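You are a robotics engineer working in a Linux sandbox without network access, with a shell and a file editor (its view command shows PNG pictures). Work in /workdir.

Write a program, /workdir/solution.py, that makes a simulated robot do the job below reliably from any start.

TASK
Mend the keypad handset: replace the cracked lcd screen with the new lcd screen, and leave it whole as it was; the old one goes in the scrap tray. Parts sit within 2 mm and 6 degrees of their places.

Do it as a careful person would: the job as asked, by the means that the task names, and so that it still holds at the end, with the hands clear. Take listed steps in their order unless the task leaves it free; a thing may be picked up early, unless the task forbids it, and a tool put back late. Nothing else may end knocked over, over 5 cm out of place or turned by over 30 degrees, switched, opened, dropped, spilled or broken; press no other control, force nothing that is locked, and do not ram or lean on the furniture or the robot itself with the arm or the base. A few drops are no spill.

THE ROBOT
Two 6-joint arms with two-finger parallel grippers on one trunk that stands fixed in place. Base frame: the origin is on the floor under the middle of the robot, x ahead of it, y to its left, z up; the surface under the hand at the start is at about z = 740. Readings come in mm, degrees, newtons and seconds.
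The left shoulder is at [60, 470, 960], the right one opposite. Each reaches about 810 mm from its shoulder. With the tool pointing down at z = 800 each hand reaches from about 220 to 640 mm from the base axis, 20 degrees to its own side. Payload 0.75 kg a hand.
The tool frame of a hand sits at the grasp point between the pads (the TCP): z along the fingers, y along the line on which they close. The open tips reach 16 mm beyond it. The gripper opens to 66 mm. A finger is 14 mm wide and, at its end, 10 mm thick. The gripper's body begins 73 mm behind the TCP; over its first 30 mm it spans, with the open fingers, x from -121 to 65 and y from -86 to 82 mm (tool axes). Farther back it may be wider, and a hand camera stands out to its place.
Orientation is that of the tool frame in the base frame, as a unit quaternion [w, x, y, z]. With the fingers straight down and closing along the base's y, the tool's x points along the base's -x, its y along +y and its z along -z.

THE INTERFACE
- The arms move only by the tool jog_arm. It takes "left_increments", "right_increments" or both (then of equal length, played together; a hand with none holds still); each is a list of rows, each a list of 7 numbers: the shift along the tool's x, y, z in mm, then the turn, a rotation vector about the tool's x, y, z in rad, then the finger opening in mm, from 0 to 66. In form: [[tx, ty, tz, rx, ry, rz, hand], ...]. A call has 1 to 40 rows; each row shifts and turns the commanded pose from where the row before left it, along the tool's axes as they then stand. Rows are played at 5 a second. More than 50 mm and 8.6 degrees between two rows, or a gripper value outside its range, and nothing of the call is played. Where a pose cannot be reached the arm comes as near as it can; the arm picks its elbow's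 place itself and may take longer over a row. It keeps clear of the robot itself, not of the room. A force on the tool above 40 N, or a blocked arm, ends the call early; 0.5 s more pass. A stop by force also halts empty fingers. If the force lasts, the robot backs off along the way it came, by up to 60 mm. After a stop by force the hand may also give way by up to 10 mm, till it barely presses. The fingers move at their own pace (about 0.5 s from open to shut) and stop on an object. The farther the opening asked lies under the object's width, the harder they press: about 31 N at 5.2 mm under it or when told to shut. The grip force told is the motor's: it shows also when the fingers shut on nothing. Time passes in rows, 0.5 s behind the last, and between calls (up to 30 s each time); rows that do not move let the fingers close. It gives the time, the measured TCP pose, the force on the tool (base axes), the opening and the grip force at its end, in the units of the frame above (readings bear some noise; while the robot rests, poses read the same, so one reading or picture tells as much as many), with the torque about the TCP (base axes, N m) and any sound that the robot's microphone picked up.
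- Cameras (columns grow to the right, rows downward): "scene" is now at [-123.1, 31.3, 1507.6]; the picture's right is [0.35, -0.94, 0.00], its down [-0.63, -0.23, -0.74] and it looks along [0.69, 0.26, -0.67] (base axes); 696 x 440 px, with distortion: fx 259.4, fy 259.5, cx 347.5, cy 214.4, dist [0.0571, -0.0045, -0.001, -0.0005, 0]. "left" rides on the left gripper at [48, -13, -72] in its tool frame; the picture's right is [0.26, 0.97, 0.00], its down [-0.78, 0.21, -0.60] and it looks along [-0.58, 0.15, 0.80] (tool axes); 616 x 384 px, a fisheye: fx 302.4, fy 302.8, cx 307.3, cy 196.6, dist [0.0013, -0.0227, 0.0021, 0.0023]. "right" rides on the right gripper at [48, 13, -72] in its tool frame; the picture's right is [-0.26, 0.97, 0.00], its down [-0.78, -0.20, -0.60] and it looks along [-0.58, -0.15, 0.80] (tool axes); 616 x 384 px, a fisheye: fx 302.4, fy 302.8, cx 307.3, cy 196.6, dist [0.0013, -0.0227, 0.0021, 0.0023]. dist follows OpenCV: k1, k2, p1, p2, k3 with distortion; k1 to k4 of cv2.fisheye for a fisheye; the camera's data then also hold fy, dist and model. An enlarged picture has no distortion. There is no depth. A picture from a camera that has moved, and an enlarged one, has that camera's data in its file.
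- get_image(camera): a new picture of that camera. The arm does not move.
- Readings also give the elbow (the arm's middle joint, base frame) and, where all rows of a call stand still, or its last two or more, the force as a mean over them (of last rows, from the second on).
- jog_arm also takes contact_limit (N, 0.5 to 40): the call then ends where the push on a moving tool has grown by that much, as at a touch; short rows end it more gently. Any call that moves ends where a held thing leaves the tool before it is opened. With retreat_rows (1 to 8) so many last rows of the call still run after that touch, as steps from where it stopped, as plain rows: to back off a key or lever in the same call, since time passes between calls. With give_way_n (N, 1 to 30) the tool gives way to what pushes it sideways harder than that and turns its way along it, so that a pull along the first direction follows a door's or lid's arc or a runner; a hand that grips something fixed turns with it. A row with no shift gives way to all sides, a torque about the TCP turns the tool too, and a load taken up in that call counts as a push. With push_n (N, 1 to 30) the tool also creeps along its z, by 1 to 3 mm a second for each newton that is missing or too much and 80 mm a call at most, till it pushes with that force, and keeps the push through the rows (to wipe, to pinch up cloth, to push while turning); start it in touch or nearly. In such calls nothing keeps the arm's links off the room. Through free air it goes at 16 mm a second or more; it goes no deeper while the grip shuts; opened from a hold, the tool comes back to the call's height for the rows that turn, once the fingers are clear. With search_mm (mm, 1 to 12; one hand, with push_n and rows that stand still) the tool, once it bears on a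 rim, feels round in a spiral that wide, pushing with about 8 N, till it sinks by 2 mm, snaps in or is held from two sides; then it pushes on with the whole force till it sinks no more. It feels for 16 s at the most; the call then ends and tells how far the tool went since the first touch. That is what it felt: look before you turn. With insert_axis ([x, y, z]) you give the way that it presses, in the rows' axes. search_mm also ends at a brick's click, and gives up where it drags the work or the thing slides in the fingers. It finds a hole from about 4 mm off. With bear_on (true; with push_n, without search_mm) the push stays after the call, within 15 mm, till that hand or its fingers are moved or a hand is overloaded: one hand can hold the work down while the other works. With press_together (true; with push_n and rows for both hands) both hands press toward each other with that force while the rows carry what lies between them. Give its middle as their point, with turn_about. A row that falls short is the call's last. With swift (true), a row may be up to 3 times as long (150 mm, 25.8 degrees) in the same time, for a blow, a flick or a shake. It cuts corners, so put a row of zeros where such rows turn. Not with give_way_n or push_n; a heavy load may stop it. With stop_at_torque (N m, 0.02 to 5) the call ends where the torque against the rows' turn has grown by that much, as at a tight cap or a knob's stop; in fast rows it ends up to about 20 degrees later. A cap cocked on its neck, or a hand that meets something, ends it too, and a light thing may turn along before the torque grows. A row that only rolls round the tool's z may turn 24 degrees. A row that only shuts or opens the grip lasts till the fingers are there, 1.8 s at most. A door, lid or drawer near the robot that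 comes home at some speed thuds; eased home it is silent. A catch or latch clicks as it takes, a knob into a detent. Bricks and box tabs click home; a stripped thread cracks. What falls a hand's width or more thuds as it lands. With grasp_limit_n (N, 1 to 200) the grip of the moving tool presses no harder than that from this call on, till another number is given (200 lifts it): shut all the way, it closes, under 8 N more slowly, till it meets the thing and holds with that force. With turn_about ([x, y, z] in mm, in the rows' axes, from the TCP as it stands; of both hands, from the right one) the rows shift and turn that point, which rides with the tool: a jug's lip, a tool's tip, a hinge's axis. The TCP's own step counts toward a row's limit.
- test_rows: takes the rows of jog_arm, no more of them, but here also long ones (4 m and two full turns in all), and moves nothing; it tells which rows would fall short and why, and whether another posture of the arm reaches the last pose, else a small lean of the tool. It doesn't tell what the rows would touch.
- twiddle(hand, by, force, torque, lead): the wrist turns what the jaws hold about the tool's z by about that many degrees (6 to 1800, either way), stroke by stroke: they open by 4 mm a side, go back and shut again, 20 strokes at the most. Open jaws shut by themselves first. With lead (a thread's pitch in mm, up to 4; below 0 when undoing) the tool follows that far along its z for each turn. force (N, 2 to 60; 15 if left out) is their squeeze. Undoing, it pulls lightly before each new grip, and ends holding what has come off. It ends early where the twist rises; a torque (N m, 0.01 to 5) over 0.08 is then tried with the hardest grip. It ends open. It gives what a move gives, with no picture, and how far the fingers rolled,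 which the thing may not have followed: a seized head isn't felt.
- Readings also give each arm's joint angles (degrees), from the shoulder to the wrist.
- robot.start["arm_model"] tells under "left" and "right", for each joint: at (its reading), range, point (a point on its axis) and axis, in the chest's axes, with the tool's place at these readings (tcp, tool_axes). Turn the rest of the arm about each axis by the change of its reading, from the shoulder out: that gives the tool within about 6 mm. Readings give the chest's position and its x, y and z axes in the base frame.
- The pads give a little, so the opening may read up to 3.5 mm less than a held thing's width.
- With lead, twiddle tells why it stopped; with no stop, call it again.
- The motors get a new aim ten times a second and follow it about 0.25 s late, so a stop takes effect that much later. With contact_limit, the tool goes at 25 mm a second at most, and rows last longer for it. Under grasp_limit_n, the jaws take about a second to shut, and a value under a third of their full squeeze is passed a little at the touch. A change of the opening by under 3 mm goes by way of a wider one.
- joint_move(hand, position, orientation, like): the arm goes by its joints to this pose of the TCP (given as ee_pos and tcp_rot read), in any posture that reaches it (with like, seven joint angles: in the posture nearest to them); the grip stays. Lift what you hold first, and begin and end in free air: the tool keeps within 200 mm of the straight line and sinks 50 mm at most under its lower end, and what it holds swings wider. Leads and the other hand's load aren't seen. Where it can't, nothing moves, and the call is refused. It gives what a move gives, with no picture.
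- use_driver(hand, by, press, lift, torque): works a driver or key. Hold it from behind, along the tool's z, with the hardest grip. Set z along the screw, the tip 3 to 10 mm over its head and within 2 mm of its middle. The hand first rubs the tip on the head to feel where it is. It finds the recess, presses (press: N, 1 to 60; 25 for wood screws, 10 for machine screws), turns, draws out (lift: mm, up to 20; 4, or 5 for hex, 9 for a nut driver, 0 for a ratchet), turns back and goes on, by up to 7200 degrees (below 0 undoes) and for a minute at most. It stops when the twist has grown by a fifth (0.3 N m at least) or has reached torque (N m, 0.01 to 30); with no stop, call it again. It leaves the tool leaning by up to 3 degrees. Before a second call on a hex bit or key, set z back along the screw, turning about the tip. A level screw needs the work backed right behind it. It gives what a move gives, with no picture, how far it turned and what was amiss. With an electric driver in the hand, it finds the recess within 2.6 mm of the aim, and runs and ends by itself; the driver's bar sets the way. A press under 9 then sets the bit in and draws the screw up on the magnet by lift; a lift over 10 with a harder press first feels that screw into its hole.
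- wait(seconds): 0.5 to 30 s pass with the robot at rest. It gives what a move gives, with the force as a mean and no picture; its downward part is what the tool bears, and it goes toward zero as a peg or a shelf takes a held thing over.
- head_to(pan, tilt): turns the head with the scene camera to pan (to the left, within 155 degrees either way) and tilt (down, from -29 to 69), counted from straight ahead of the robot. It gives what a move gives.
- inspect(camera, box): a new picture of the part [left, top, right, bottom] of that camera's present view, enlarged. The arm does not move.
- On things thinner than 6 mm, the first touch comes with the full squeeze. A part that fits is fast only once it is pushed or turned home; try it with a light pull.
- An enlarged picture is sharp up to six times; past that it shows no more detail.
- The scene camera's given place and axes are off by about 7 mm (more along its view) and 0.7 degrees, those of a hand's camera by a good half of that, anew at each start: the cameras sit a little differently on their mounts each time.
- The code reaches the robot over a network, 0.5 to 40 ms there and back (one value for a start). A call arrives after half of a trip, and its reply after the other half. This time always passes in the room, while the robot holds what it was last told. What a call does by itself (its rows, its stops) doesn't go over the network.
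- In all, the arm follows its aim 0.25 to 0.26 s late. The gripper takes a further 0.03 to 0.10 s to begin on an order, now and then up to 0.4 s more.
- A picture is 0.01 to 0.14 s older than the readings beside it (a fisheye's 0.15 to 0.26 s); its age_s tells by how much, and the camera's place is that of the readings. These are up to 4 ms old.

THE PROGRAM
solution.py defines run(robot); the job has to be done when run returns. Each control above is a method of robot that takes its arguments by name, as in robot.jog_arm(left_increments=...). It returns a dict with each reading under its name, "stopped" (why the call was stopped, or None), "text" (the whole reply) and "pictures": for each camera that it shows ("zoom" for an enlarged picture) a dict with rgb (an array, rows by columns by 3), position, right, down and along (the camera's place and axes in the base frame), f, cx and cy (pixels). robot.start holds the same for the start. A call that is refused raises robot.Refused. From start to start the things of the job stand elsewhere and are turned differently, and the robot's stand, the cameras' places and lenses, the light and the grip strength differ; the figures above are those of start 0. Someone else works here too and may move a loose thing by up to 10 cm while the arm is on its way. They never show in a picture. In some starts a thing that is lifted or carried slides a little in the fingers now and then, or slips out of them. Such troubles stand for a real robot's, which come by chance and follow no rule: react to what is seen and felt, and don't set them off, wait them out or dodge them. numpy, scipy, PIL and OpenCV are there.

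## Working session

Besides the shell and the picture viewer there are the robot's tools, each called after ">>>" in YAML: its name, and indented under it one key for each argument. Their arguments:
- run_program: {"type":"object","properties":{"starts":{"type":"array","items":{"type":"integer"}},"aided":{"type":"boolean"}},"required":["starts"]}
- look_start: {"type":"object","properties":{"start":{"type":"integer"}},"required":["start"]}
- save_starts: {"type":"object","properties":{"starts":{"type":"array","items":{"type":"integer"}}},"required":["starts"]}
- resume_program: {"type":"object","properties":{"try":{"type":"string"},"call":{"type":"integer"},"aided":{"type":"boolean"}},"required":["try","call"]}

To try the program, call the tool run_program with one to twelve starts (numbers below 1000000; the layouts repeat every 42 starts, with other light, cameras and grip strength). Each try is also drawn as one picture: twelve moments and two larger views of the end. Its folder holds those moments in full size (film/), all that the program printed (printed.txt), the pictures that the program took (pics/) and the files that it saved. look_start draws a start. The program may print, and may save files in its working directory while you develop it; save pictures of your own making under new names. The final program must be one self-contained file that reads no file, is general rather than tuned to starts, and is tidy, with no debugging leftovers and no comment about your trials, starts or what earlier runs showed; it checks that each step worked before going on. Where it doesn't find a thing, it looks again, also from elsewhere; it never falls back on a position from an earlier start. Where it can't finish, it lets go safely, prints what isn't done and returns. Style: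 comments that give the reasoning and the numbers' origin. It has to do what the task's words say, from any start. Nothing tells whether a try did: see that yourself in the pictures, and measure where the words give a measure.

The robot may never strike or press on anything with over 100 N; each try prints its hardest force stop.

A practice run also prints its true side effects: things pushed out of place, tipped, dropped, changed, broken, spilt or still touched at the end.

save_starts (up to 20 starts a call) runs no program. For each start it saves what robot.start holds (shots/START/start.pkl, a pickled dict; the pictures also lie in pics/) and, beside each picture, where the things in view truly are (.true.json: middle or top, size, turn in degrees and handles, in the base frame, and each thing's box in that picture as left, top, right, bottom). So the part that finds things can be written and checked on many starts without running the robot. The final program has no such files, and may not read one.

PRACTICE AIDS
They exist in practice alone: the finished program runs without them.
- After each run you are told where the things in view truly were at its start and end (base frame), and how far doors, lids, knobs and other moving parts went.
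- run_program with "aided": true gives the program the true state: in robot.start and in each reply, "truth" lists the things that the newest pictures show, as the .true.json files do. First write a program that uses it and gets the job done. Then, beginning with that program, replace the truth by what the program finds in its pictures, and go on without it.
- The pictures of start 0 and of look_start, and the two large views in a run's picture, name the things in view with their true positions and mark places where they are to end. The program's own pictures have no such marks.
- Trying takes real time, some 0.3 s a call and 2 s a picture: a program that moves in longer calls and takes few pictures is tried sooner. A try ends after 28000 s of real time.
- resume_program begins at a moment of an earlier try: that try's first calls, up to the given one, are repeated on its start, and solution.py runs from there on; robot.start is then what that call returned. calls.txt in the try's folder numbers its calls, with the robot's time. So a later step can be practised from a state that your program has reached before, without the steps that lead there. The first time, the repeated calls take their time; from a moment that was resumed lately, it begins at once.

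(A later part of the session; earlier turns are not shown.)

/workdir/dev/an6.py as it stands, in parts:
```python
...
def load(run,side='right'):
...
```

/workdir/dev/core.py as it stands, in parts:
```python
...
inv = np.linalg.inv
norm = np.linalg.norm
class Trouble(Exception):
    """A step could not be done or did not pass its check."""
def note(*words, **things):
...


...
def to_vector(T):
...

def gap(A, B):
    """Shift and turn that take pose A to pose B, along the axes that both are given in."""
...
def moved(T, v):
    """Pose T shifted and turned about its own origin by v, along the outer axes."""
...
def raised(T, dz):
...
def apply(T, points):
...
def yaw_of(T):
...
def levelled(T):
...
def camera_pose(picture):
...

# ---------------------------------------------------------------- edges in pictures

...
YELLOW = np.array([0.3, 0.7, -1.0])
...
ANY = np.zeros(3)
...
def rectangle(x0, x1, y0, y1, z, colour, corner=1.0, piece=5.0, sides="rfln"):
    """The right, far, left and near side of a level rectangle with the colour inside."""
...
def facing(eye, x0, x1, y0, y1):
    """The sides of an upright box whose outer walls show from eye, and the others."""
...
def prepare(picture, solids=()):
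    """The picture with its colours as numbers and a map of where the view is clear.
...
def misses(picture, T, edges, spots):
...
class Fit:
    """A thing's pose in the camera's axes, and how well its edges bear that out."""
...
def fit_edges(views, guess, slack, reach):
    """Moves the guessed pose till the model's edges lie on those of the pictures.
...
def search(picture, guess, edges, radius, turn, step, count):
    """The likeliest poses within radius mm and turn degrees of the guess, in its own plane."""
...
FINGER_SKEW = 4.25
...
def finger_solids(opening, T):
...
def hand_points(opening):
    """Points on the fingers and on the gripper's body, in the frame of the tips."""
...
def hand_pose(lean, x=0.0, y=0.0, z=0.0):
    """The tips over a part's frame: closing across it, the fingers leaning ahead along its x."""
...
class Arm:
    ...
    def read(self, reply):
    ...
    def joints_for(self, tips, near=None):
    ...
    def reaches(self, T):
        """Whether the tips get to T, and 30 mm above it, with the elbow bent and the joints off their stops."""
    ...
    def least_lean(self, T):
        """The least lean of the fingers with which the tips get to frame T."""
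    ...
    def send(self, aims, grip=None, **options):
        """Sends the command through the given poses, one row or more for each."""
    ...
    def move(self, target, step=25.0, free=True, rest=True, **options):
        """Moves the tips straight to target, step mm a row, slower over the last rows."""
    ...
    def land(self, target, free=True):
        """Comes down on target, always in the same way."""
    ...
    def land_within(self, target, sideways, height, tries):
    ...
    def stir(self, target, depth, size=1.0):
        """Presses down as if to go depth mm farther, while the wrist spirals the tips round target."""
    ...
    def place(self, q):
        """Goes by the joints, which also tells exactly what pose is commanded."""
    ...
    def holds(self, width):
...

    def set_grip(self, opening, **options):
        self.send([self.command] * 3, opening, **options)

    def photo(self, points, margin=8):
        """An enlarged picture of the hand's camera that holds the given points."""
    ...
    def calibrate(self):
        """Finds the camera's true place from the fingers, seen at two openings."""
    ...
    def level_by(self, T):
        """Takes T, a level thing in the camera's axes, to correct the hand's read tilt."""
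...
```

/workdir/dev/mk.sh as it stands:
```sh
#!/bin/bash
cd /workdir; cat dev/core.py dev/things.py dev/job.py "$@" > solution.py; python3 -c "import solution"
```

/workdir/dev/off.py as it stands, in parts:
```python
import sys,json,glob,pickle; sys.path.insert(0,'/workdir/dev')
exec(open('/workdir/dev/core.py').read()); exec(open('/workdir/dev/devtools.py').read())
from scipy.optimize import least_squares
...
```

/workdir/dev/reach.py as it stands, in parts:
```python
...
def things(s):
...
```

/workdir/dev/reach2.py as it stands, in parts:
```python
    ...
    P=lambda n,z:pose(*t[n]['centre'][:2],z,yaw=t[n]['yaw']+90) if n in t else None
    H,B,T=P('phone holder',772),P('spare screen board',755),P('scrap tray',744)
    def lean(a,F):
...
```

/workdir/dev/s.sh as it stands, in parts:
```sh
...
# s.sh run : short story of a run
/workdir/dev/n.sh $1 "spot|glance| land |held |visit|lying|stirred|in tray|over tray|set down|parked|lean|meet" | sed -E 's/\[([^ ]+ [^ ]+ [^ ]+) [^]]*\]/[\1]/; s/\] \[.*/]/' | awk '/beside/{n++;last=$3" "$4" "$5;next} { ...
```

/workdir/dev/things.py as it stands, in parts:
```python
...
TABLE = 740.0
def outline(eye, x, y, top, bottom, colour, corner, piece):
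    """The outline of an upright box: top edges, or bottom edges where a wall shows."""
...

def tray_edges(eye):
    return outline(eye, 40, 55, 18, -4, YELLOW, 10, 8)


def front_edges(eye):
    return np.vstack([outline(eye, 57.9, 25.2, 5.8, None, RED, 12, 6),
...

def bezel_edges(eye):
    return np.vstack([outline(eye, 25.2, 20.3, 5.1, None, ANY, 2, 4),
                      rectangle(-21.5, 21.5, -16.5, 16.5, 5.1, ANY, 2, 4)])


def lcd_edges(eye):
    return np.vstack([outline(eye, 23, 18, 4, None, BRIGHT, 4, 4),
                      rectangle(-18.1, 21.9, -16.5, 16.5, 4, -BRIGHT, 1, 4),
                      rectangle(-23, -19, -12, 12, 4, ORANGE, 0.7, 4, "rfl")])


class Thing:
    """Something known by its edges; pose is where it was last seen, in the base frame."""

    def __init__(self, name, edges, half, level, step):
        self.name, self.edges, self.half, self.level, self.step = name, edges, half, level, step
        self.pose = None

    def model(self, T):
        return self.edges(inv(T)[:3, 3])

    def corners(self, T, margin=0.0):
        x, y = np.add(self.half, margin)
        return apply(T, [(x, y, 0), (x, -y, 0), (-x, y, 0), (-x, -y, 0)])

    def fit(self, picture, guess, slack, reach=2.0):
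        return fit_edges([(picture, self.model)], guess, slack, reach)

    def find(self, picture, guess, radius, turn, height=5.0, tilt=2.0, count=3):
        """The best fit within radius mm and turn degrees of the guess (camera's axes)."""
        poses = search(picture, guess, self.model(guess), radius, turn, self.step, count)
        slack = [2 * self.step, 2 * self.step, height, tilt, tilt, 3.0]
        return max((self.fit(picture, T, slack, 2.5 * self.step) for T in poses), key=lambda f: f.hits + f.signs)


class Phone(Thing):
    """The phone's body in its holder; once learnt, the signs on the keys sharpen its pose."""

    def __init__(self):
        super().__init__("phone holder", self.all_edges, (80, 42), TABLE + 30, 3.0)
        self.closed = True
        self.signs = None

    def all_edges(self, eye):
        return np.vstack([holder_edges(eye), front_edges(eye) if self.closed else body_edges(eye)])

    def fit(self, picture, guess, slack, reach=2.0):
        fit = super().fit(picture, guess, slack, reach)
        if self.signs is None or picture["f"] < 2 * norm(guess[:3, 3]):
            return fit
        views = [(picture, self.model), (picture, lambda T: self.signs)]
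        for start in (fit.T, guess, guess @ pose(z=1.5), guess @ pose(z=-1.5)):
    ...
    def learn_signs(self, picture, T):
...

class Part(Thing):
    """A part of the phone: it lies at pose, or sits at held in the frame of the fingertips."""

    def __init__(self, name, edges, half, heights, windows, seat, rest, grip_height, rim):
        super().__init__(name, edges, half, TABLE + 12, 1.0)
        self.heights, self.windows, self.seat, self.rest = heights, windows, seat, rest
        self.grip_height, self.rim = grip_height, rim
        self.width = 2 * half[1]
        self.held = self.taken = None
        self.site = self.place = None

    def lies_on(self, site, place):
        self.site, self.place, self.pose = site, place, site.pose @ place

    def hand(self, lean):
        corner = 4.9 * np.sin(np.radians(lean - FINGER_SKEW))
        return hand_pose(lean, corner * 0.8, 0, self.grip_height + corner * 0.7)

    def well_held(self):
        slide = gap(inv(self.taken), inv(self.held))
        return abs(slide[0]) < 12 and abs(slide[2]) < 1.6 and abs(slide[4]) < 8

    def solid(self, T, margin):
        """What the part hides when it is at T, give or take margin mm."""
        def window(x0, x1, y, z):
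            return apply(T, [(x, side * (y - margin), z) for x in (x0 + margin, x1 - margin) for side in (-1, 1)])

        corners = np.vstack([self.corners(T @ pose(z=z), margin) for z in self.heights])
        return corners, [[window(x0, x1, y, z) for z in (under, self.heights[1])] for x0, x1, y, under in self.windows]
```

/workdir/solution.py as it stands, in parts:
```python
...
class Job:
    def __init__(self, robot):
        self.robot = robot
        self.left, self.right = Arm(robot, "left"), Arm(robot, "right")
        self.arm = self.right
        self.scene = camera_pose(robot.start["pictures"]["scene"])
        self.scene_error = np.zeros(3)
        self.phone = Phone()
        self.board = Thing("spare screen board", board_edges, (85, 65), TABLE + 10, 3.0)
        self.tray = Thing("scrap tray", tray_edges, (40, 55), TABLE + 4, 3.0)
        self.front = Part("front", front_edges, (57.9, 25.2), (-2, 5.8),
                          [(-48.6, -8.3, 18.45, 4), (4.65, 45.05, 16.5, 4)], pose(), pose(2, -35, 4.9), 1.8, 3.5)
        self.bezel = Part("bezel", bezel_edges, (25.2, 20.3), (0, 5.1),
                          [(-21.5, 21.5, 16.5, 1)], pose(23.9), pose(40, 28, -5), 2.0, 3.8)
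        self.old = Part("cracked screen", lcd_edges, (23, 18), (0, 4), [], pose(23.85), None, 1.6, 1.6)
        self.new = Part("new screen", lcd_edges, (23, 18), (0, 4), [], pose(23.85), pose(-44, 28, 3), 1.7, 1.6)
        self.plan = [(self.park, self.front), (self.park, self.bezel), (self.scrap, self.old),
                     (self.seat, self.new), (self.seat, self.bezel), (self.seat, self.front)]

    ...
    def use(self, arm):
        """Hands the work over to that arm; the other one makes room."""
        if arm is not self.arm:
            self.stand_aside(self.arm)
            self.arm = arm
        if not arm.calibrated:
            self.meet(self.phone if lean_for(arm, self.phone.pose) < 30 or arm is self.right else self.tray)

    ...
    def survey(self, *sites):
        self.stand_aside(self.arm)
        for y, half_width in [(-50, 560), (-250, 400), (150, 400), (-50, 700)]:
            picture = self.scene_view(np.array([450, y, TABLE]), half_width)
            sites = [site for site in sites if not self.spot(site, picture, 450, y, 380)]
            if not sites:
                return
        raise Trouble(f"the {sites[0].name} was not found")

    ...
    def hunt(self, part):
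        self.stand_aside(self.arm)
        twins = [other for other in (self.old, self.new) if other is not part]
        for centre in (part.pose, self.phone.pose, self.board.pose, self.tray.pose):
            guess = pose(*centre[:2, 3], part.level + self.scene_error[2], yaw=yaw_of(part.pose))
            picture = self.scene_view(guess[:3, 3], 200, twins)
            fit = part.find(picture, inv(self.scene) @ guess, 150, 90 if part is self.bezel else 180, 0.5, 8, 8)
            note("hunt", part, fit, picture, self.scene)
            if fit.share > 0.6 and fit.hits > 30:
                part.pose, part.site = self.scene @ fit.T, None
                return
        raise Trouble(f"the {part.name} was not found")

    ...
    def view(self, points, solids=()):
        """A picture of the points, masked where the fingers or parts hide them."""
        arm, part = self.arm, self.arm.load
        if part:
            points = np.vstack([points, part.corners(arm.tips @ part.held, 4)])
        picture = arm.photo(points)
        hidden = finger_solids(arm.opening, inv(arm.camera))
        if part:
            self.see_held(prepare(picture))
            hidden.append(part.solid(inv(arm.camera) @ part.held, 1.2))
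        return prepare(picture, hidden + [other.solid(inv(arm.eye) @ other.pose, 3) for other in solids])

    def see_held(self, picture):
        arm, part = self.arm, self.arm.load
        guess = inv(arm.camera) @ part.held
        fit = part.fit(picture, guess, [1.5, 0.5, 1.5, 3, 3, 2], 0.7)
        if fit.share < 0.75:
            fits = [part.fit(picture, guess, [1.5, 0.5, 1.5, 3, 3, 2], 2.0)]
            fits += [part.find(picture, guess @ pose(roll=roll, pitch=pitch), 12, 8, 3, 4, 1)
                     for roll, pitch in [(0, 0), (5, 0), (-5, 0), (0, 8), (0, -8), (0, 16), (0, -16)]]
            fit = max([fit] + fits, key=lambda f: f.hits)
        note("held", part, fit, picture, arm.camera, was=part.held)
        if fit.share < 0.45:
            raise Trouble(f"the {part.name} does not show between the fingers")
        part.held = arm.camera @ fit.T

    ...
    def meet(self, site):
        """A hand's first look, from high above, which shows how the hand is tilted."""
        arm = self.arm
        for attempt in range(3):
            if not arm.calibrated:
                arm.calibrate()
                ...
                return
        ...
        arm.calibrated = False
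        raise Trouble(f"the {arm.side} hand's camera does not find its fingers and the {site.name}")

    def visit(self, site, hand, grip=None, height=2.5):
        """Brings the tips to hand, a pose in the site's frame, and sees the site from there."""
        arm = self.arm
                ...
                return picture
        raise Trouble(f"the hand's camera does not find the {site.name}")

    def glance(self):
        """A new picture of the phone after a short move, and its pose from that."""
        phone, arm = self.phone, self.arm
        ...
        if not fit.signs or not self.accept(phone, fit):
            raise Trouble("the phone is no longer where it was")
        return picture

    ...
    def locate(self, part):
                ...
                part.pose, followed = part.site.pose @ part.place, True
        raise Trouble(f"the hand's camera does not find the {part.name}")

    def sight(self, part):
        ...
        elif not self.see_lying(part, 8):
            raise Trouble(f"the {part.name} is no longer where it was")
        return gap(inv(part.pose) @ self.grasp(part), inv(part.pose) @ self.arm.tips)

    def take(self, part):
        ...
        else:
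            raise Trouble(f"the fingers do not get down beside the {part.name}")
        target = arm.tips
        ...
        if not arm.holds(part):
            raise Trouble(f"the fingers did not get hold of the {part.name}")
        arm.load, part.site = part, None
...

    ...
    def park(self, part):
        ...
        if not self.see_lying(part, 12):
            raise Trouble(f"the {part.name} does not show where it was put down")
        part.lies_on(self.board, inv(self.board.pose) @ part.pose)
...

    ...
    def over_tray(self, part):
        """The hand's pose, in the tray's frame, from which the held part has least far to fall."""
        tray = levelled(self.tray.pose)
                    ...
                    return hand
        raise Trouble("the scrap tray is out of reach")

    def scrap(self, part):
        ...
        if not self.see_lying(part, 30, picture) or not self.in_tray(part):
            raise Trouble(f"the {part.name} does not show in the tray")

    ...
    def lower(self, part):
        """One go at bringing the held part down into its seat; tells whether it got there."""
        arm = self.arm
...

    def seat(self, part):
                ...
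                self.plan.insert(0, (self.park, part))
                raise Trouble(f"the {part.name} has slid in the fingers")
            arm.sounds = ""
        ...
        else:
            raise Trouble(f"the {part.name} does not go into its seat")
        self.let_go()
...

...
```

```bash
cd /workdir; python3 - <<'EOF'
s=open('dev/things.py').read()
s=s.replace('''def tray_edges(eye):
    return outline(eye, 40, 55, 18, -4, YELLOW, 10, 8)
''','''def tray_edges(eye):
    shown, hidden = facing(eye, -67, 67, -82, 82)
    return np.vstack([rectangle(-40, 40, -55, 55, 18, YELLOW, 10, 8, hidden),
                      rectangle(-35.5, 35.5, -50.5, 50.5, -4, YELLOW, 10, 8, shown)])
''',1)
a=s.index('def bezel_edges'); b=s.index('def lcd_edges')
s=s[:a]+'''def bezel_edges(eye):
    shown = facing(eye, -25.3, 25.3, -20.3, 20.3)[0]
    return np.vstack([rectangle(-25.3, 25.3, -20.3, 20.3, 5.1, ANY, 2, 4),
                      rectangle(-25.3, 25.3, -20.3, 20.3, 0.3, ANY, 2, 4, shown),
                      rectangle(-21.5, 21.5, -16.5, 16.5, 5.1, ANY, 2, 4),
                      rectangle(-24.5, 24.5, -14, 14, 0.3, ANY, 0, 4, "f" * ("n" in shown))])


'''+s[b:]
a=s.index('class Thing:'); b=s.index('    def all_edges(self, eye):')
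s=s[:a]+'''class Thing:
    """Something known by its edges and by the blocks (x, y, half length, half width, top) it is made of."""

    def __init__(self, name, edges, half, blocks, step):
        self.name, self.edges, self.half, self.blocks, self.step = name, edges, half, blocks, step

    def model(self, T):
        return self.edges(inv(T)[:3, 3])

    def corners(self, T, margin=0.0):
        x, y = np.add(self.half, margin)
        return apply(T, [(x, y, 0), (x, -y, 0), (-x, y, 0), (-x, -y, 0)])

    def fit(self, picture, guess, slack, reach=2.0):
        return fit_edges([(picture, self.model)], guess, slack, reach)

    def find(self, picture, guess, radius, turn, height=5.0, tilt=2.0, count=3):
        """The best fit within radius mm and turn degrees of the guess (camera's axes)."""
        poses = search(picture, guess, self.model(guess), radius, turn, self.step, count)
        slack = [2 * self.step, 2 * self.step, height, tilt, tilt, 3.0]
        return max((self.fit(picture, T, slack, 2.5 * self.step) for T in poses), key=lambda f: f.hits + f.signs)


class Site(Thing):
    """Something that stands on the table, its frame level mm above it; pose is where it was last seen."""

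    def __init__(self, name, edges, half, level, blocks):
        super().__init__(name, edges, half, blocks, 3.0)
        self.level = level
        self.pose = None


class Phone(Site):
    """The phone's body in its holder; once learnt, the signs on the keys sharpen its pose."""

    def __init__(self):
        super().__init__("phone holder", self.all_edges, (80, 42), 30,
                         [(0, 0, 80.3, 42, -15.4), (0, 0, 68, 24, -0.5), (-28, 0, 22, 20, 7)])
        self.closed = True
        self.signs = None

'''+s[b:]
a=s.index('class Part(Thing):'); b=s.index('    def solid(self, T, margin):')
s=s[:a]+'''class Part(Thing):
    """A part of the phone: it lies at place, on a site or loose, or sits at held in the frame of the tips."""

    def __init__(self, name, edges, half, heights, windows, seat, rest, depth, rim):
        super().__init__(name, edges, half, [(0, 0, *half, heights[1])], 1.0)
        self.heights, self.windows, self.seat, self.rest = heights, windows, seat, rest
        self.depth, self.rim = depth, rim
        self.site = self.place = self.held = self.grasp = None
        self.lost = False
        self.misses = []

    @property
    def pose(self):
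        return self.site.pose @ self.place if self.site else self.place

    def lies_at(self, T, site=None):
        self.site, self.place, self.lost = site, inv(site.pose) @ T if site else T, False

    def underside(self, T, inset=0.0):
        x, y = np.subtract(self.half, inset)
        return apply(T, list(product(np.linspace(-x, x, 9), np.linspace(-y, y, 5), self.heights[:1])))

    def tipped(self):
        """By how many degrees the part has turned in the fingers."""
        return norm(gap(self.grasp.hand, inv(self.held))[3:])

    def well_held(self):
        """Whether the fingers still reach 1.2 mm down the part's sides, and no deeper than its seat allows."""
        tips = apply(inv(self.held) @ pose(pitch=FINGER_SKEW), [(-4.9, 0, 0), (4.9, 0, 0)])
        return self.depth - 1.2 < tips[:, 2].min() < self.heights[1] - 1.2 and self.tipped() < 8

'''+s[b:]
s+='''

class Grasp:
    """A way to take a part: hand is the tips' pose in the part's frame."""

    def __init__(self, arm, part, lean, turn, offset):
        self.arm, self.kind = arm, (arm, turn, offset)
        self.straight, self.direct = turn == 0, False
        self.width = 2 * part.half[turn % 180 == 0]
        corner = 4.9 * np.sin(np.radians(lean - FINGER_SKEW))
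        depth = part.depth if part.site else max(part.depth, part.heights[0] + 0.3)
        self.hand = pose(yaw=turn) @ hand_pose(lean, offset + 0.8 * corner, 0, depth + abs(corner))
'''
open('dev/things.py','w').write(s)
EOF
cat > dev/job.py <<'EOF'


# ---------------------------------------------------------------- the job

class Job:
    def __init__(self, robot):
        self.robot = robot
        self.left, self.right = Arm(robot, "left"), Arm(robot, "right")
        self.arm = self.right
        self.scene = camera_pose(robot.start["pictures"]["scene"])
        self.scene_error = np.zeros(3)
        self.phone = Phone()
        self.board = Site("spare screen board", board_edges, (85, 65), 10,
                          [(0, 0, 85, 65, -5), (-45, 27, 16, 11, 3), (41, 27, 16, 11, 3), (2, -35, 44, 12, 3)])
        self.tray = Site("scrap tray", tray_edges, (40, 55), 4,
                         [(0, 0, 40, 55, 0), (38, 0, 2, 55, 18), (-38, 0, 2, 55, 18), (0, 53, 40, 2, 18),
                          (0, -53, 40, 2, 18)])
        self.front = Part("front", front_edges, (57.9, 25.2), (-2, 5.8),
                          [(-48.6, -8.3, 18.45, 4), (4.65, 45.05, 16.5, 4)], pose(), pose(2, -35, 4.9), -3.5, 3.5)
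        self.bezel = Part("bezel", bezel_edges, (25.3, 20.3), (0, 5.1),
                          [(-21.5, 21.5, 16.5, 1)], pose(23.9), pose(40, 28, -5), 1.0, 3.8)
        self.old = Part("cracked screen", lcd_edges, (23, 18), (0, 4), [], pose(23.85), None, 0.3, 1.6)
        self.new = Part("new screen", lcd_edges, (23, 18), (0, 4), [], pose(23.85), pose(-44, 28, 3), 0.3, 1.6)
        self.sites = (self.phone, self.board, self.tray)
        self.parts = (self.front, self.bezel, self.old, self.new)
        self.plan = [(self.park, self.front), (self.park, self.bezel), (self.scrap, self.old),
                     (self.seat, self.new), (self.seat, self.bezel), (self.seat, self.front)]

    # ---- what lies where

    @property
    def table(self):
        return self.phone.pose[2, 3] - self.phone.level

    def others(self, part):
        return [other for other in self.parts if other is not part and other is not self.arm.load]

    def ground(self, points, part, margin=0.0):
        """How high things reach under each point, or within margin mm of it, leaving that part out."""
        heights = np.full(len(points), self.table)
        for thing in (*self.sites, *self.others(part)):
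            local = apply(inv(thing.pose), points)
            for x, y, half_x, half_y, top in thing.blocks:
                over = np.all(np.abs(local[:, :2] - [x, y]) < np.add([half_x, half_y], margin), axis=1)
                heights[over] = np.maximum(heights, points[:, 2] - local[:, 2] + top)[over]
        return heights

    def sunk(self, part, T):
        """How far the part at T would be sunk into what is under it; below zero, it would hover."""
        points = part.underside(T, 3.0)
        return (self.ground(points, part) - points[:, 2]).max()

    # ---- getting about

    def stand_aside(self, arm):
        if arm.tips[2, 3] < TABLE + 150:
            arm.move(raised(arm.tips, 60), step=15)
        aside = hand_pose(FINGER_SKEW, 300, 330 if arm is self.left else -330, TABLE + 240)
        arm.move(aside, step=40, free=False)
        arm.place(arm.joints_for(aside))

    def travel(self, target, grip=None):
        arm = self.arm
        way = gap(arm.tips, target)
        if norm(way[:2]) > 20 or norm(way[3:]) > 20:
            lowest = 0.0
            if arm.load:
                lowest = min(0, *(arm.load.underside(T @ arm.load.held)[:, 2].min() - T[2, 3]
                                  for T in (arm.tips, target)))
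            height = max(target[2, 3], self.phone.pose[2, 3] + 22 - lowest)
            if arm.tips[2, 3] < height - 4:
                arm.move(raised(arm.tips, height - arm.tips[2, 3]), step=12)
            if height > target[2, 3] + 4:
                arm.move(raised(target, height - target[2, 3]), grip=grip)
        arm.move(target, grip=grip)

    def use(self, arm):
        """Hands the work over to that arm; the other one makes room."""
        if arm is not self.arm:
            self.stand_aside(self.arm)
            self.arm = arm
        if not arm.calibrated:
            self.meet(self.phone if arm is self.right or arm.least_lean(self.phone.pose) < 30 else self.tray)

    # ---- looking with the scene camera

    def scene_view(self, spot, half_width):
        way = spot - self.scene[:3, 3]
        self.robot.head_to(pan=float(np.degrees(np.arctan2(way[1], way[0]))),
                           tilt=float(min(np.degrees(np.arctan2(-way[2], norm(way[:2]))), 68)))
        lens = self.robot.start["pictures"]["scene"]
        half = np.array([1, 0.72]) * lens["f"] * half_width / norm(way)
        middle = np.array([lens["cx"], lens["cy"]])
        picture = self.robot.inspect(camera="scene", box=[int(v) for v in (*(middle - half), *(middle + half))])
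        picture = picture["pictures"]["zoom"]
        self.scene = moved(camera_pose(picture), self.scene_error)
        return prepare(picture)

    def spot(self, site, picture, x, y, radius):
        height = TABLE + site.level if site.pose is None else site.pose[2, 3]
        fit = site.find(picture, inv(self.scene) @ pose(x, y, height), radius, 90, 0.5, 0.3)
        note("spot", site, fit, picture, self.scene)
        if fit.share < 0.45 or fit.hits < 16:
            return False
        site.pose = levelled(self.scene @ fit.T)
        return True

    def survey(self, *sites):
        self.stand_aside(self.arm)
        for y, half_width in [(-50, 560), (-250, 400), (150, 400), (-50, 700)]:
            picture = self.scene_view(np.array([450, y, TABLE]), half_width)
            sites = [site for site in sites if not self.spot(site, picture, 450, y, 380)]
            if not sites:
                return
        raise Trouble(f"the {sites[0].name} was not found")

    def look_again(self, site):
        other = self.board if site is self.phone else self.phone
        if self.arm is self.right:
            over = pose(*other.pose[:2, 3], self.phone.pose[2, 3] + 35)
            self.travel(over @ hand_pose(self.arm.least_lean(over)))
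            if self.spot(site, self.scene_view(site.pose[:3, 3], 300), *site.pose[:2, 3], 150):
                return
        self.survey(site)

    # ---- looking with a hand's camera

    def view(self, points, solids=()):
        """A picture of the points, masked where the fingers or parts hide them."""
        arm, part = self.arm, self.arm.load
        if part:
            points = np.vstack([points, part.corners(arm.tips @ part.held, 4)])
        picture = arm.photo(points)
        hidden = finger_solids(arm.opening, inv(arm.camera))
        if part:
            self.see_held(prepare(picture))
            hidden.append(part.solid(inv(arm.camera) @ part.held, 1.2))
        return prepare(picture, hidden + [other.solid(inv(arm.eye) @ other.pose, 3) for other in solids])

    def view_from_above(self, spot, radius, solids=()):
        """A picture from where the fingers hide little of what lies round the spot."""
        above = spot @ pose(-25, 0, 90)
        self.travel(above @ hand_pose(self.arm.least_lean(above)), 66)
        return self.view(apply(spot, list(product((-radius, radius), (-radius, radius), [0]))), solids)

    def see_held(self, picture):
        arm, part = self.arm, self.arm.load
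        guess = inv(arm.camera) @ part.held
        fit = part.fit(picture, guess, [1.5, 0.5, 1.5, 3, 3, 2], 0.7)
        if fit.share < 0.75:
            fits = [part.fit(picture, guess @ pose(z=z), [1.5, 0.5, 1.5, 3, 3, 2], 1.5) for z in (0, -2, -4)]
            fits += [part.find(picture, guess @ pose(z=-1.5, roll=roll, pitch=pitch), 12, 8, 3, 4, 1)
                     for roll, pitch in [(0, 0), (5, 0), (-5, 0), (0, 8), (0, -8), (0, 16), (0, -16)]]
            fit = max([fit] + fits, key=lambda f: f.hits - 2 * norm((inv(guess) @ f.T)[:2, 3]))
        note("held", part, fit, picture, arm.camera, was=part.held)
        if fit.share < 0.45:
            raise Trouble(f"the {part.name} does not show between the fingers")
        part.held = arm.camera @ fit.T

    def see_site(self, site, picture, radius, height, tilt):
        """The site's pose in the camera's axes, or None."""
        best = Fit(None, 0, 0, None)
        for z in (0, -2 * height, 2 * height):
            fit = site.find(picture, inv(self.arm.eye) @ raised(levelled(site.pose), z), radius, 15, height, tilt)
            best = max(fit, best, key=lambda f: f.hits + f.signs)
            if best.signs or best.share > 0.8:
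                break
        note("site", site, best, picture, self.arm.eye)
        if best.signs or best.hits >= 12 and best.share > 0.55 and best.spread[:2].max() < 3.0:
            return best.T
        return None

    def accept(self, site, T):
        if site is self.phone:
            self.arm.level_by(T)
        site.pose = self.arm.eye @ T

    def meet(self, site):
        """A hand's first look, from high above, which shows how the hand is tilted and shifted."""
        arm = self.arm
        for attempt in range(3):
            if not arm.calibrated:
                arm.calibrate()
            picture = self.view_from_above(levelled(site.pose) @ pose(-15 * attempt, 0, 20 * attempt), 110)
            T = self.see_site(site, picture, 80, 6, 3)
            if arm.calibrated and T is not None:
                arm.level_by(T)
                if arm is self.left:
                    arm.shift = arm.shift + gap(arm.eye @ T, site.pose)[:3].clip(-20, 20)
                site.pose = arm.eye @ T
                note("met", arm.side, to_vector(arm.twist)[3:], arm.shift)
                return
            self.survey(site)
        arm.calibrated = False
        raise Trouble(f"the {arm.side} hand's camera does not find its fingers and the {site.name}")

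    def visit(self, site, hand, grip=None, height=3.0, tilt=0.6):
        """Brings the tips to hand, a pose in the site's frame, and sees the site from there."""
        arm = self.arm
        for _ in range(6):
            self.travel(levelled(site.pose) @ hand, grip)
            in_front = [self.front] if site is self.board and self.front.site is site else []
            picture = self.view(site.corners(site.pose, 15), in_front)
            T = self.see_site(site, picture, 35, height, tilt)
            if T is None:
                self.look_again(site)
                continue
            self.accept(site, T)
            if arm.off(site.pose @ hand) < 15:
                return picture
        raise Trouble(f"the hand's camera does not find the {site.name}")

    def glance(self):
        """A new picture of the phone after a short move, and its pose from that."""
        phone, arm = self.phone, self.arm
        picture = self.view(phone.corners(phone.pose))
        fit = phone.fit(picture, inv(arm.eye) @ phone.pose, [1, 1, 1, 0.3, 0.3, 0.3])
        note("glance", phone, fit, picture, arm.eye)
        if not fit.signs:
            raise Trouble("the phone is no longer where it was")
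        self.accept(phone, fit.T)
        return picture

    def see_lying(self, part, radius, picture=None):
        """Looks for the part within radius mm of where it should lie; tells whether it is there."""
        eye = self.arm.eye
        picture = picture or self.view(part.corners(part.pose, radius))
        best = Fit(None, 0, 0, None)
        trials = [(z, 0, 0) for z in (0, -5, 5, -10, 10)] + [(0, 0, 12), (0, 0, -12), (0, 12, 0), (0, -12, 0)]
        for z, roll, pitch in trials:
            guess = inv(eye) @ raised(part.pose, z) @ pose(roll=roll, pitch=pitch)
            best = max(part.find(picture, guess, radius, radius, 3, 4, 3), best, key=lambda f: f.hits)
            if best.share > 0.75 and best.hits > 40:
                break
        note("lying", part, best, picture, eye, site=self.phone)
        if best.share < 0.6 or best.hits < 30:
            part.site, part.place, part.lost = None, part.pose, True
        else:
            part.lies_at(eye @ best.T, part.site if norm(gap(part.pose, eye @ best.T)[:3]) < 20 else None)
        return not part.lost

    def seek(self, part, picture, eye, spot, radius, height):
        """Looks for a lost part within radius mm of the spot, at any turn, on the table or on a thing."""
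        fits = []
        for level in (2, 16, 32):
            guess = inv(eye) @ pose(*spot[:2, 3], self.table + level - part.heights[0])
            for T in search(picture, guess, part.model(guess), radius, 180, 1.5, 3):
                for roll, pitch in [(0, 0), (14, 0), (-14, 0), (0, 14), (0, -14)]:
                    fit = part.find(picture, T @ pose(roll=roll, pitch=pitch), 4, 8, height, 6, 1)
                    if fit.share > 0.6 and fit.hits > 30 and abs(self.sunk(part, eye @ fit.T)) < 9:
                        fits.append(fit)
        if not fits:
            note("seek", part, fit, picture, eye, site=self.phone)
            return False
        best = max(fits, key=lambda f: f.hits * f.share)
        note("found", part, best, picture, eye, site=self.phone)
        T = eye @ best.T
        if part is self.bezel and T[:3, 0] @ part.pose[:3, 0] < 0:
            T = T @ pose(yaw=180)
        part.lies_at(T)
        return True

    def hunt(self, part):
        """Looks for a lost part with the hand's camera, and then farther afield with the scene camera."""
        others = [other for other in self.others(part) if other.site is not self.phone]
        spot = pose(*part.pose[:2, 3], self.table + 20)
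        if self.arm.least_lean(raised(spot, 90)) < 35:
            picture = self.view_from_above(spot, 90, others)
            if self.seek(part, picture, self.arm.eye, spot, 80, 5):
                return
        self.stand_aside(self.arm)
        for centre in (spot, self.phone.pose, self.board.pose, self.tray.pose):
            picture = self.scene_view(centre[:3, 3], 220)
            picture = prepare(picture, [other.solid(inv(self.scene) @ other.pose, 5) for other in others])
            if self.seek(part, picture, self.scene, centre, 150, 1):
                return
        raise Trouble(f"the {part.name} was not found")

    # ---- choosing a grasp

    def crowding(self, part, grasp):
        """A cost for the things that the open hand would meet or come near."""
        T = raised(part.pose, np.clip(self.sunk(part, part.pose), -4, 4))
        points = apply(T @ grasp.hand, hand_points(grasp.width + 7))
        return sum(cost for margin, cost in [(0, 90), (2.5, 20), (5, 8)]
                   if (self.ground(points, part, margin) - points[:, 2]).max() > 2.0)

    def choose(self, part, goal):
        """The handiest grasp of the part as it lies; goal tells whether a grasp serves to put it down."""
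        favourite = self.left if part is self.old else self.right
        turns, offsets = [0], [0]
        if not part.site:
            turns, offsets = [0, 180] + [90, -90] * (part is not self.front), [0, 10, -10]
        options = []
        for arm, turn, offset, lean in product((self.left, self.right), turns, offsets, range(-24, 47, 2)):
            grasp = Grasp(arm, part, lean, turn, offset)
            cost = abs(lean - FINGER_SKEW) + abs(offset) + 17 * (arm is not favourite)
            cost += 40 * part.misses.count(grasp.kind) - 8 * bool(part.grasp and part.grasp.kind == grasp.kind)
            options.append((cost, grasp))
        least, best = np.inf, None
        for cost, grasp in sorted(options, key=lambda option: option[0]):
            if cost < least and grasp.arm.reaches(part.pose @ grasp.hand):
                cost += 0 if part.site else self.crowding(part, grasp)
                grasp.direct = cost < least and goal(part, grasp)
                if cost + 60 * (not grasp.direct) < least:
                    least, best = cost + 60 * (not grasp.direct), grasp
        if best is None:
            raise Trouble(f"the {part.name} lies out of reach")
        note("chose", best.arm.side, best.kind[1:], to_vector(best.hand @ hand_pose(0))[4].round(), best.direct, round(least))
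        part.grasp = best

    def reaches_rest(self, part, grasp):
        return grasp.straight and grasp.arm.reaches(self.board.pose @ part.rest @ grasp.hand)

    def reaches_seat(self, part, grasp):
        return grasp.straight and grasp.arm.reaches(self.phone.pose @ part.seat @ grasp.hand)

    def reaches_tray(self, part, grasp):
        return self.over_tray(part, grasp.arm, inv(grasp.hand)) is not None

    # ---- taking and letting go

    def over(self, part):
        """The tips' pose above their place at the part, clear of all things."""
        hand = part.pose @ part.grasp.hand
        return raised(hand, max(30, self.phone.pose[2, 3] + 22 - hand[2, 3]))

    def locate(self, part, goal):
        """Chooses a grasp, brings the open hand over the part and sees it from there."""
        seen = False
        for _ in range(8):
            if part.lost:
                self.hunt(part)
            self.choose(part, goal)
            if part.grasp.arm is not self.arm or not self.arm.calibrated:
                self.use(part.grasp.arm)
                self.choose(part, lambda part, grasp: grasp.arm is self.arm and goal(part, grasp))
                seen = False
                if part.grasp.arm is not self.arm:
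                    continue
            way = gap(self.arm.tips, self.over(part))
            if seen and norm(way[:3]) < 15 and norm(way[3:]) < 12:
                return
            if part.site is self.phone:
                self.visit(self.phone, inv(self.phone.pose) @ self.over(part), part.grasp.width + 7)
                seen = True
            else:
                self.travel(self.over(part), part.grasp.width + 7)
                seen = self.see_lying(part, 30)
        raise Trouble(f"the hand's camera does not find the {part.name}")

    def sight(self, part):
        """Sees the part anew from close by; returns how far the tips are from their place at it."""
        if part.site is self.phone:
            self.glance()
        elif not self.see_lying(part, 6):
            raise Trouble(f"the {part.name} is no longer where it was")
        turn = part.grasp.hand[:3, 1]
        off = (inv(part.pose) @ self.arm.tips - part.grasp.hand)[:3, 3]
        return np.array([off @ np.cross(turn, [0, 0, 1]), off @ turn, off[2]])

    def come_down(self, part):
        """Brings the open fingers down on both sides of the part."""
        arm, hand = self.arm, part.grasp.hand
        clear = part.heights[1] - part.depth + 2.5
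        arm.move(raised(part.pose @ hand, clear + 15), step=8, rest=False)
        arm.land(raised(part.pose @ hand, clear + 2))
        self.sight(part)
        arm.land_within(raised(part.pose @ hand, clear), 1.2, 1.0, 4)
        sag, blocked = arm.sag.copy(), 0
        for attempt in range(12):
            arm.land(part.pose @ hand)
            off = self.sight(part)
            note("beside", off)
            if np.all(np.abs(off) < np.array([1.2, 0.35, 0.5]) * (1 + attempt / 8)):
                return
            if off[2] > 2.5:
                arm.sag, blocked = sag.copy(), blocked + 1
            if blocked == 2:
                break
        raise Trouble(f"the fingers do not get down beside the {part.name}")

    def take(self, part):
        arm = self.arm
        part.misses.append(part.grasp.kind)
        self.come_down(part)
        arm.set_grip(0, grasp_limit_n=7)
        arm.set_grip(0, grasp_limit_n=200)
        note("gripped", arm.opening)
        part.held = inv(arm.tips) @ part.pose
        part.lies_at(part.pose)
        if not arm.holds(part.grasp.width):
            raise Trouble(f"the fingers did not get hold of the {part.name}")
        arm.load, part.misses = part, []
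        self.phone.closed = False
        target = arm.tips
        arm.move(raised(target, 10), step=1.5, free=False, rest=False)
        arm.move(raised(target, 22), step=6)

    def fetch(self, part, goal, there):
        """Takes the part so that it can be brought to its goal, unless it turns out to be there."""
        for _ in range(4):
            if not self.arm.load:
                self.locate(part, goal)
                if there(part):
                    return False
                self.take(part)
            if part.grasp.direct:
                return True
            self.set_aside(part)
        raise Trouble(f"no grasp was found that gets the {part.name} to its place")

    def let_go(self):
        arm, part = self.arm, self.arm.load
        part.lies_at(arm.tips @ part.held)
        arm.load = None
        arm.set_grip(part.grasp.width + 6)
        arm.move(raised(arm.tips, 10), step=2.5)
        arm.move(raised(arm.tips, 20), step=8)

    def hanging(self, part, hand, held, spot):
        """The hand shifted so that the held part hangs over the spot, its lowest corner at the spot's height."""
        points = part.underside(hand @ held)
        return moved(hand, spot - [*points[:, :2].mean(axis=0), points[:, 2].min()])

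    def hand_for(self, part, T):
        """The tips' pose that has the held part at T, or, if it has tipped in the fingers, hanging just over T."""
        if part.tipped() < 10:
            return T @ inv(part.held)
        return self.hanging(part, T @ part.grasp.hand, part.held, apply(T, [0, 0, part.heights[0]]))

    def set_down(self, target):
        arm = self.arm
        arm.move(raised(target, 26), step=8, rest=False)
        arm.land_within(raised(target, 14), 1.5, 1.0, 3)
        arm.land(target, free=False)
        note("set down", gap(target, arm.tips))
        self.let_go()

    def set_aside(self, part):
        """Lays the held part on a free spot of the table, as near its goal and as straight as the arm can."""
        phone = levelled(self.phone.pose)
        spots = apply(phone, list(product(range(-80, 121, 20), range(-340, 341, 20), [0])))
        spots = spots[self.ground(spots, part, norm(part.half) + 14) < self.table + 1]
        goal = (self.tray if part is self.old else self.phone).pose[:3, 3]
        spots = sorted(spots, key=lambda spot: norm(spot - goal) + 0.5 * spot[0])
        for yaw, spot in product(sorted(range(-165, 181, 15), key=abs), spots):
            T = pose(*spot[:2], self.table + 1 - part.heights[0], yaw=yaw_of(phone) + yaw)
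            if self.arm.reaches(self.hand_for(part, T)):
                note("set aside", to_vector(inv(phone) @ T))
                self.travel(raised(self.hand_for(part, T), 30))
                self.view(part.corners(T))
                self.set_down(self.hand_for(part, T))
                return
        raise Trouble(f"there is no room to lay the {part.name} down")

    # ---- the steps

    def out_of_the_way(self, part):
        points = part.underside(part.pose)
        apart = norm(points - self.new.pose[:3, 3], axis=1).min() > 50
        return apart and points[:, 2].max() < self.phone.pose[2, 3] - 12

    def park(self, part):
        if not self.fetch(part, self.reaches_rest, self.out_of_the_way):
            return
        self.visit(self.board, pose(*part.rest[:2, 3], 42) @ inv(part.held), height=0.5)
        self.set_down(self.hand_for(part, levelled(self.board.pose) @ raised(part.rest, 0.5)))
        if not self.see_lying(part, 12):
            raise Trouble(f"the {part.name} does not show where it was put down")
        off = to_vector(inv(self.board.pose @ part.rest) @ part.pose)
        note("parked", off)
        if norm(off[:2]) < 7 and norm(off[3:]) < 7:
            part.lies_at(part.pose, self.board)

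    def in_tray(self, part):
        corners = part.corners(inv(self.tray.pose) @ part.pose)
        note("in tray", to_vector(inv(self.tray.pose) @ part.pose))
        return np.all(np.abs(corners[:, :2]) < np.add(self.tray.half, 3)) and corners[:, 2].min() < 10

    def over_tray(self, part, arm, held):
        """The hand's pose, in the tray's frame, from which the held part has least far to fall."""
        tray = levelled(self.tray.pose)
        outward = arm.outward(tray)
        for (drop, back), lean in product([(3, 0), (3, 8), (10, 8), (17, 8), (25, 8)], range(10, 50, 2)):
            hand = self.hanging(part, outward @ hand_pose(lean), held, apply(outward, [-back, 0, drop]))
            if apply(hand, [61, 0, -88])[2] > self.phone.pose[2, 3] + 18 and arm.reaches(hand):
                return inv(tray) @ hand
        return None

    def scrap(self, part):
        tray = self.tray
        if not self.fetch(part, self.reaches_tray, self.in_tray):
            return
        for look in (True, False):
            hand = self.over_tray(part, self.arm, part.held)
            if hand is None:
                part.grasp.direct = False
                raise Trouble("the scrap tray is out of reach")
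            if look:
                self.visit(tray, raised(hand, 58 - hand[2, 3]), height=4, tilt=1.5)
        self.set_down(levelled(tray.pose) @ hand)
        part.lies_at(pose(*part.pose[:2, 3], tray.pose[2, 3], yaw=yaw_of(part.pose)))
        picture = self.visit(tray, raised(hand, 58 - hand[2, 3]), height=4, tilt=1.5)
        if not self.see_lying(part, 30, picture) or not self.in_tray(part):
            raise Trouble(f"the {part.name} does not show in the tray")

    def seat_pose(self, part):
        return self.phone.pose @ part.seat @ inv(part.held)

    def lower(self, part):
        """One go at bringing the held part down into its seat; tells whether it got there."""
        arm = self.arm
        arm.land_within(raised(self.seat_pose(part), part.rim + 2.5), 0.9, 1.0, 3)
        self.glance()
        if not part.well_held():
            return False
        arm.sounds = ""
        error = arm.land(raised(self.seat_pose(part), part.rim - 1.2), free=False)
        note("down", error, arm.force)
        for stirs in range(5):
            self.glance()
            at = to_vector(inv(self.phone.pose @ part.seat) @ arm.tips @ part.held)
            note("at", at)
            if at[2] < 1.0 and norm(at[:2]) < 1.3 and (part is self.new or arm.latched()):
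                return True
            if norm(at[:2]) > 2.2 or stirs == 4 or not part.well_held():
                return False
            arm.stir(self.seat_pose(part), 1.5)
            note("stirred", arm.force)

    def in_seat(self, part):
        """Whether the part shows in its seat, which it counts as lying in from then on."""
        if not self.see_lying(part, 6, self.glance()):
            return False
        off = to_vector(inv(self.phone.pose @ part.seat) @ part.pose)
        if norm(off[:2]) > 1.5 or off[2] > 1.0 or norm(off[3:5]) > 1.5 or abs(off[5]) > 3:
            return False
        part.lies_at(self.phone.pose @ part.seat, self.phone)
        return True

    def fell_in(self, part):
        return part is self.new and norm(gap(part.pose, self.phone.pose @ part.seat)[:3]) < 6 and self.in_seat(part)

    def seat(self, part):
        if not self.fetch(part, self.reaches_seat, self.fell_in):
            return
        arm, phone = self.arm, self.phone
        self.visit(phone, raised(part.seat, 24) @ inv(part.held))
        if part.well_held():
            arm.land(raised(self.seat_pose(part), part.rim + 6))
        for _ in range(10):
            if not part.well_held():
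                self.set_down(self.hand_for(part, raised(phone.pose @ part.seat, part.rim)))
                raise Trouble(f"the {part.name} has slid in the fingers")
            if self.lower(part):
                break
        else:
            raise Trouble(f"the {part.name} does not go into its seat")
        self.let_go()
        phone.closed = part is self.front
        if not self.in_seat(part) or part is not self.new and not arm.latched():
            phone.closed = False
            raise Trouble(f"the {part.name} has not stayed in its seat")

    def begin(self):
        right, phone, board = self.right, self.phone, self.board
        self.stand_aside(self.left)
        self.survey(*self.sites)
        for part in (self.front, self.bezel, self.old):
            part.lies_at(phone.pose @ part.seat, phone)
        self.new.lies_at(board.pose @ self.new.rest, board)
        spotted = phone.pose
        self.use(right)
        lean = right.least_lean(phone.pose @ self.new.seat)
        picture = self.visit(phone, hand_pose(lean, 0, 0, 32), 60)
        phone.learn_signs(picture, inv(right.eye) @ phone.pose)
        self.scene_error = (phone.pose[:3, 3] - spotted[:3, 3]).clip(-20, 20)
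        for site in (board, self.tray):
            site.pose = moved(site.pose, self.scene_error)
        note("lean", lean, to_vector(right.twist), self.scene_error)
        self.locate(self.new, self.reaches_seat)
        if self.new.site:
            board.pose, self.new.place = levelled(self.new.pose) @ inv(self.new.rest), self.new.rest

    def recover(self):
        arm, part = self.arm, self.arm.load
        if part and not arm.holds(part.grasp.width):
            part.lies_at(arm.tips @ part.held)
            part.lost, arm.load = True, None
        if not arm.load:
            arm.send([raised(arm.command, 3)] * 2, min(arm.opening + 8, 66))
        arm.send([raised(arm.command, height) for height in (8, 20, 30, 30)])
        arm.place(arm.q)

    def mend(self):
        self.begin()
        troubles, shaken = 0, False
        while self.plan:
            step, part = self.plan[0]
            note("=====", step.__name__, part.name)
            try:
                if shaken:
                    self.recover()
                step(part)
                self.plan.pop(0)
                shaken = False
            except Trouble as trouble:
                note("TROUBLE", trouble)
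                troubles, shaken = troubles + 1, True
                if troubles > 10:
                    raise
        self.stand_aside(self.arm)


def run(robot):
    Job(robot).mend()
EOF
python3 - <<'EOF'
s=open('/workdir/dev/core.py').read()
s=s.replace('''    def set_grip(self, opening, **options):''','''    def latched(self):
        """Whether a latch was heard to snap shut, and not to pop open since."""
        return self.sounds.rfind("snap") > self.sounds.rfind("pop")

    def set_grip(self, opening, **options):''',1)
open('/workdir/dev/core.py','w').write(s)
EOF
grep -h "heard" runs/030*/notes.txt runs/02*/notes.txt | sed 's/.*heard://' | sort | uniq -c; dev/mk.sh dev/hook.py
```

```text
     40  pop
      1  pop, snap
      1  pop, snap', 'stopped in row 3 (right hand): it sank and bears again, or is held from two sides; the commanded pose is now the measured one'] [-0.93 0.08 -0.98 1.16 -0.93 -0.13] [3.50 2.70 -0.80]
     25  snap
      1  snap', 'stopped in row 3 (right hand): it sank and bears again, or is held from two sides; the commanded pose is now the measured one'] [-0.39 3.23 4.57 -0.58 0.08 0.21] [-0.60 -0.20 0.60]
      1  snap', 'stopped in row 3 (right hand): it sank and bears again, or is held from two sides; the commanded pose is now the measured one'] [-0.55 0.07 -0.18 -0.50 0.04 -0.42] [-5.00 -9.70 -0.30]
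      1  snap', 'stopped in row 3 (right hand): it sank and bears again, or is held from two sides; the commanded pose is now the measured one'] [-0.99 0.36 -0.10 -0.51 0.10 0.11] [4.40 7.80 3.50]
```

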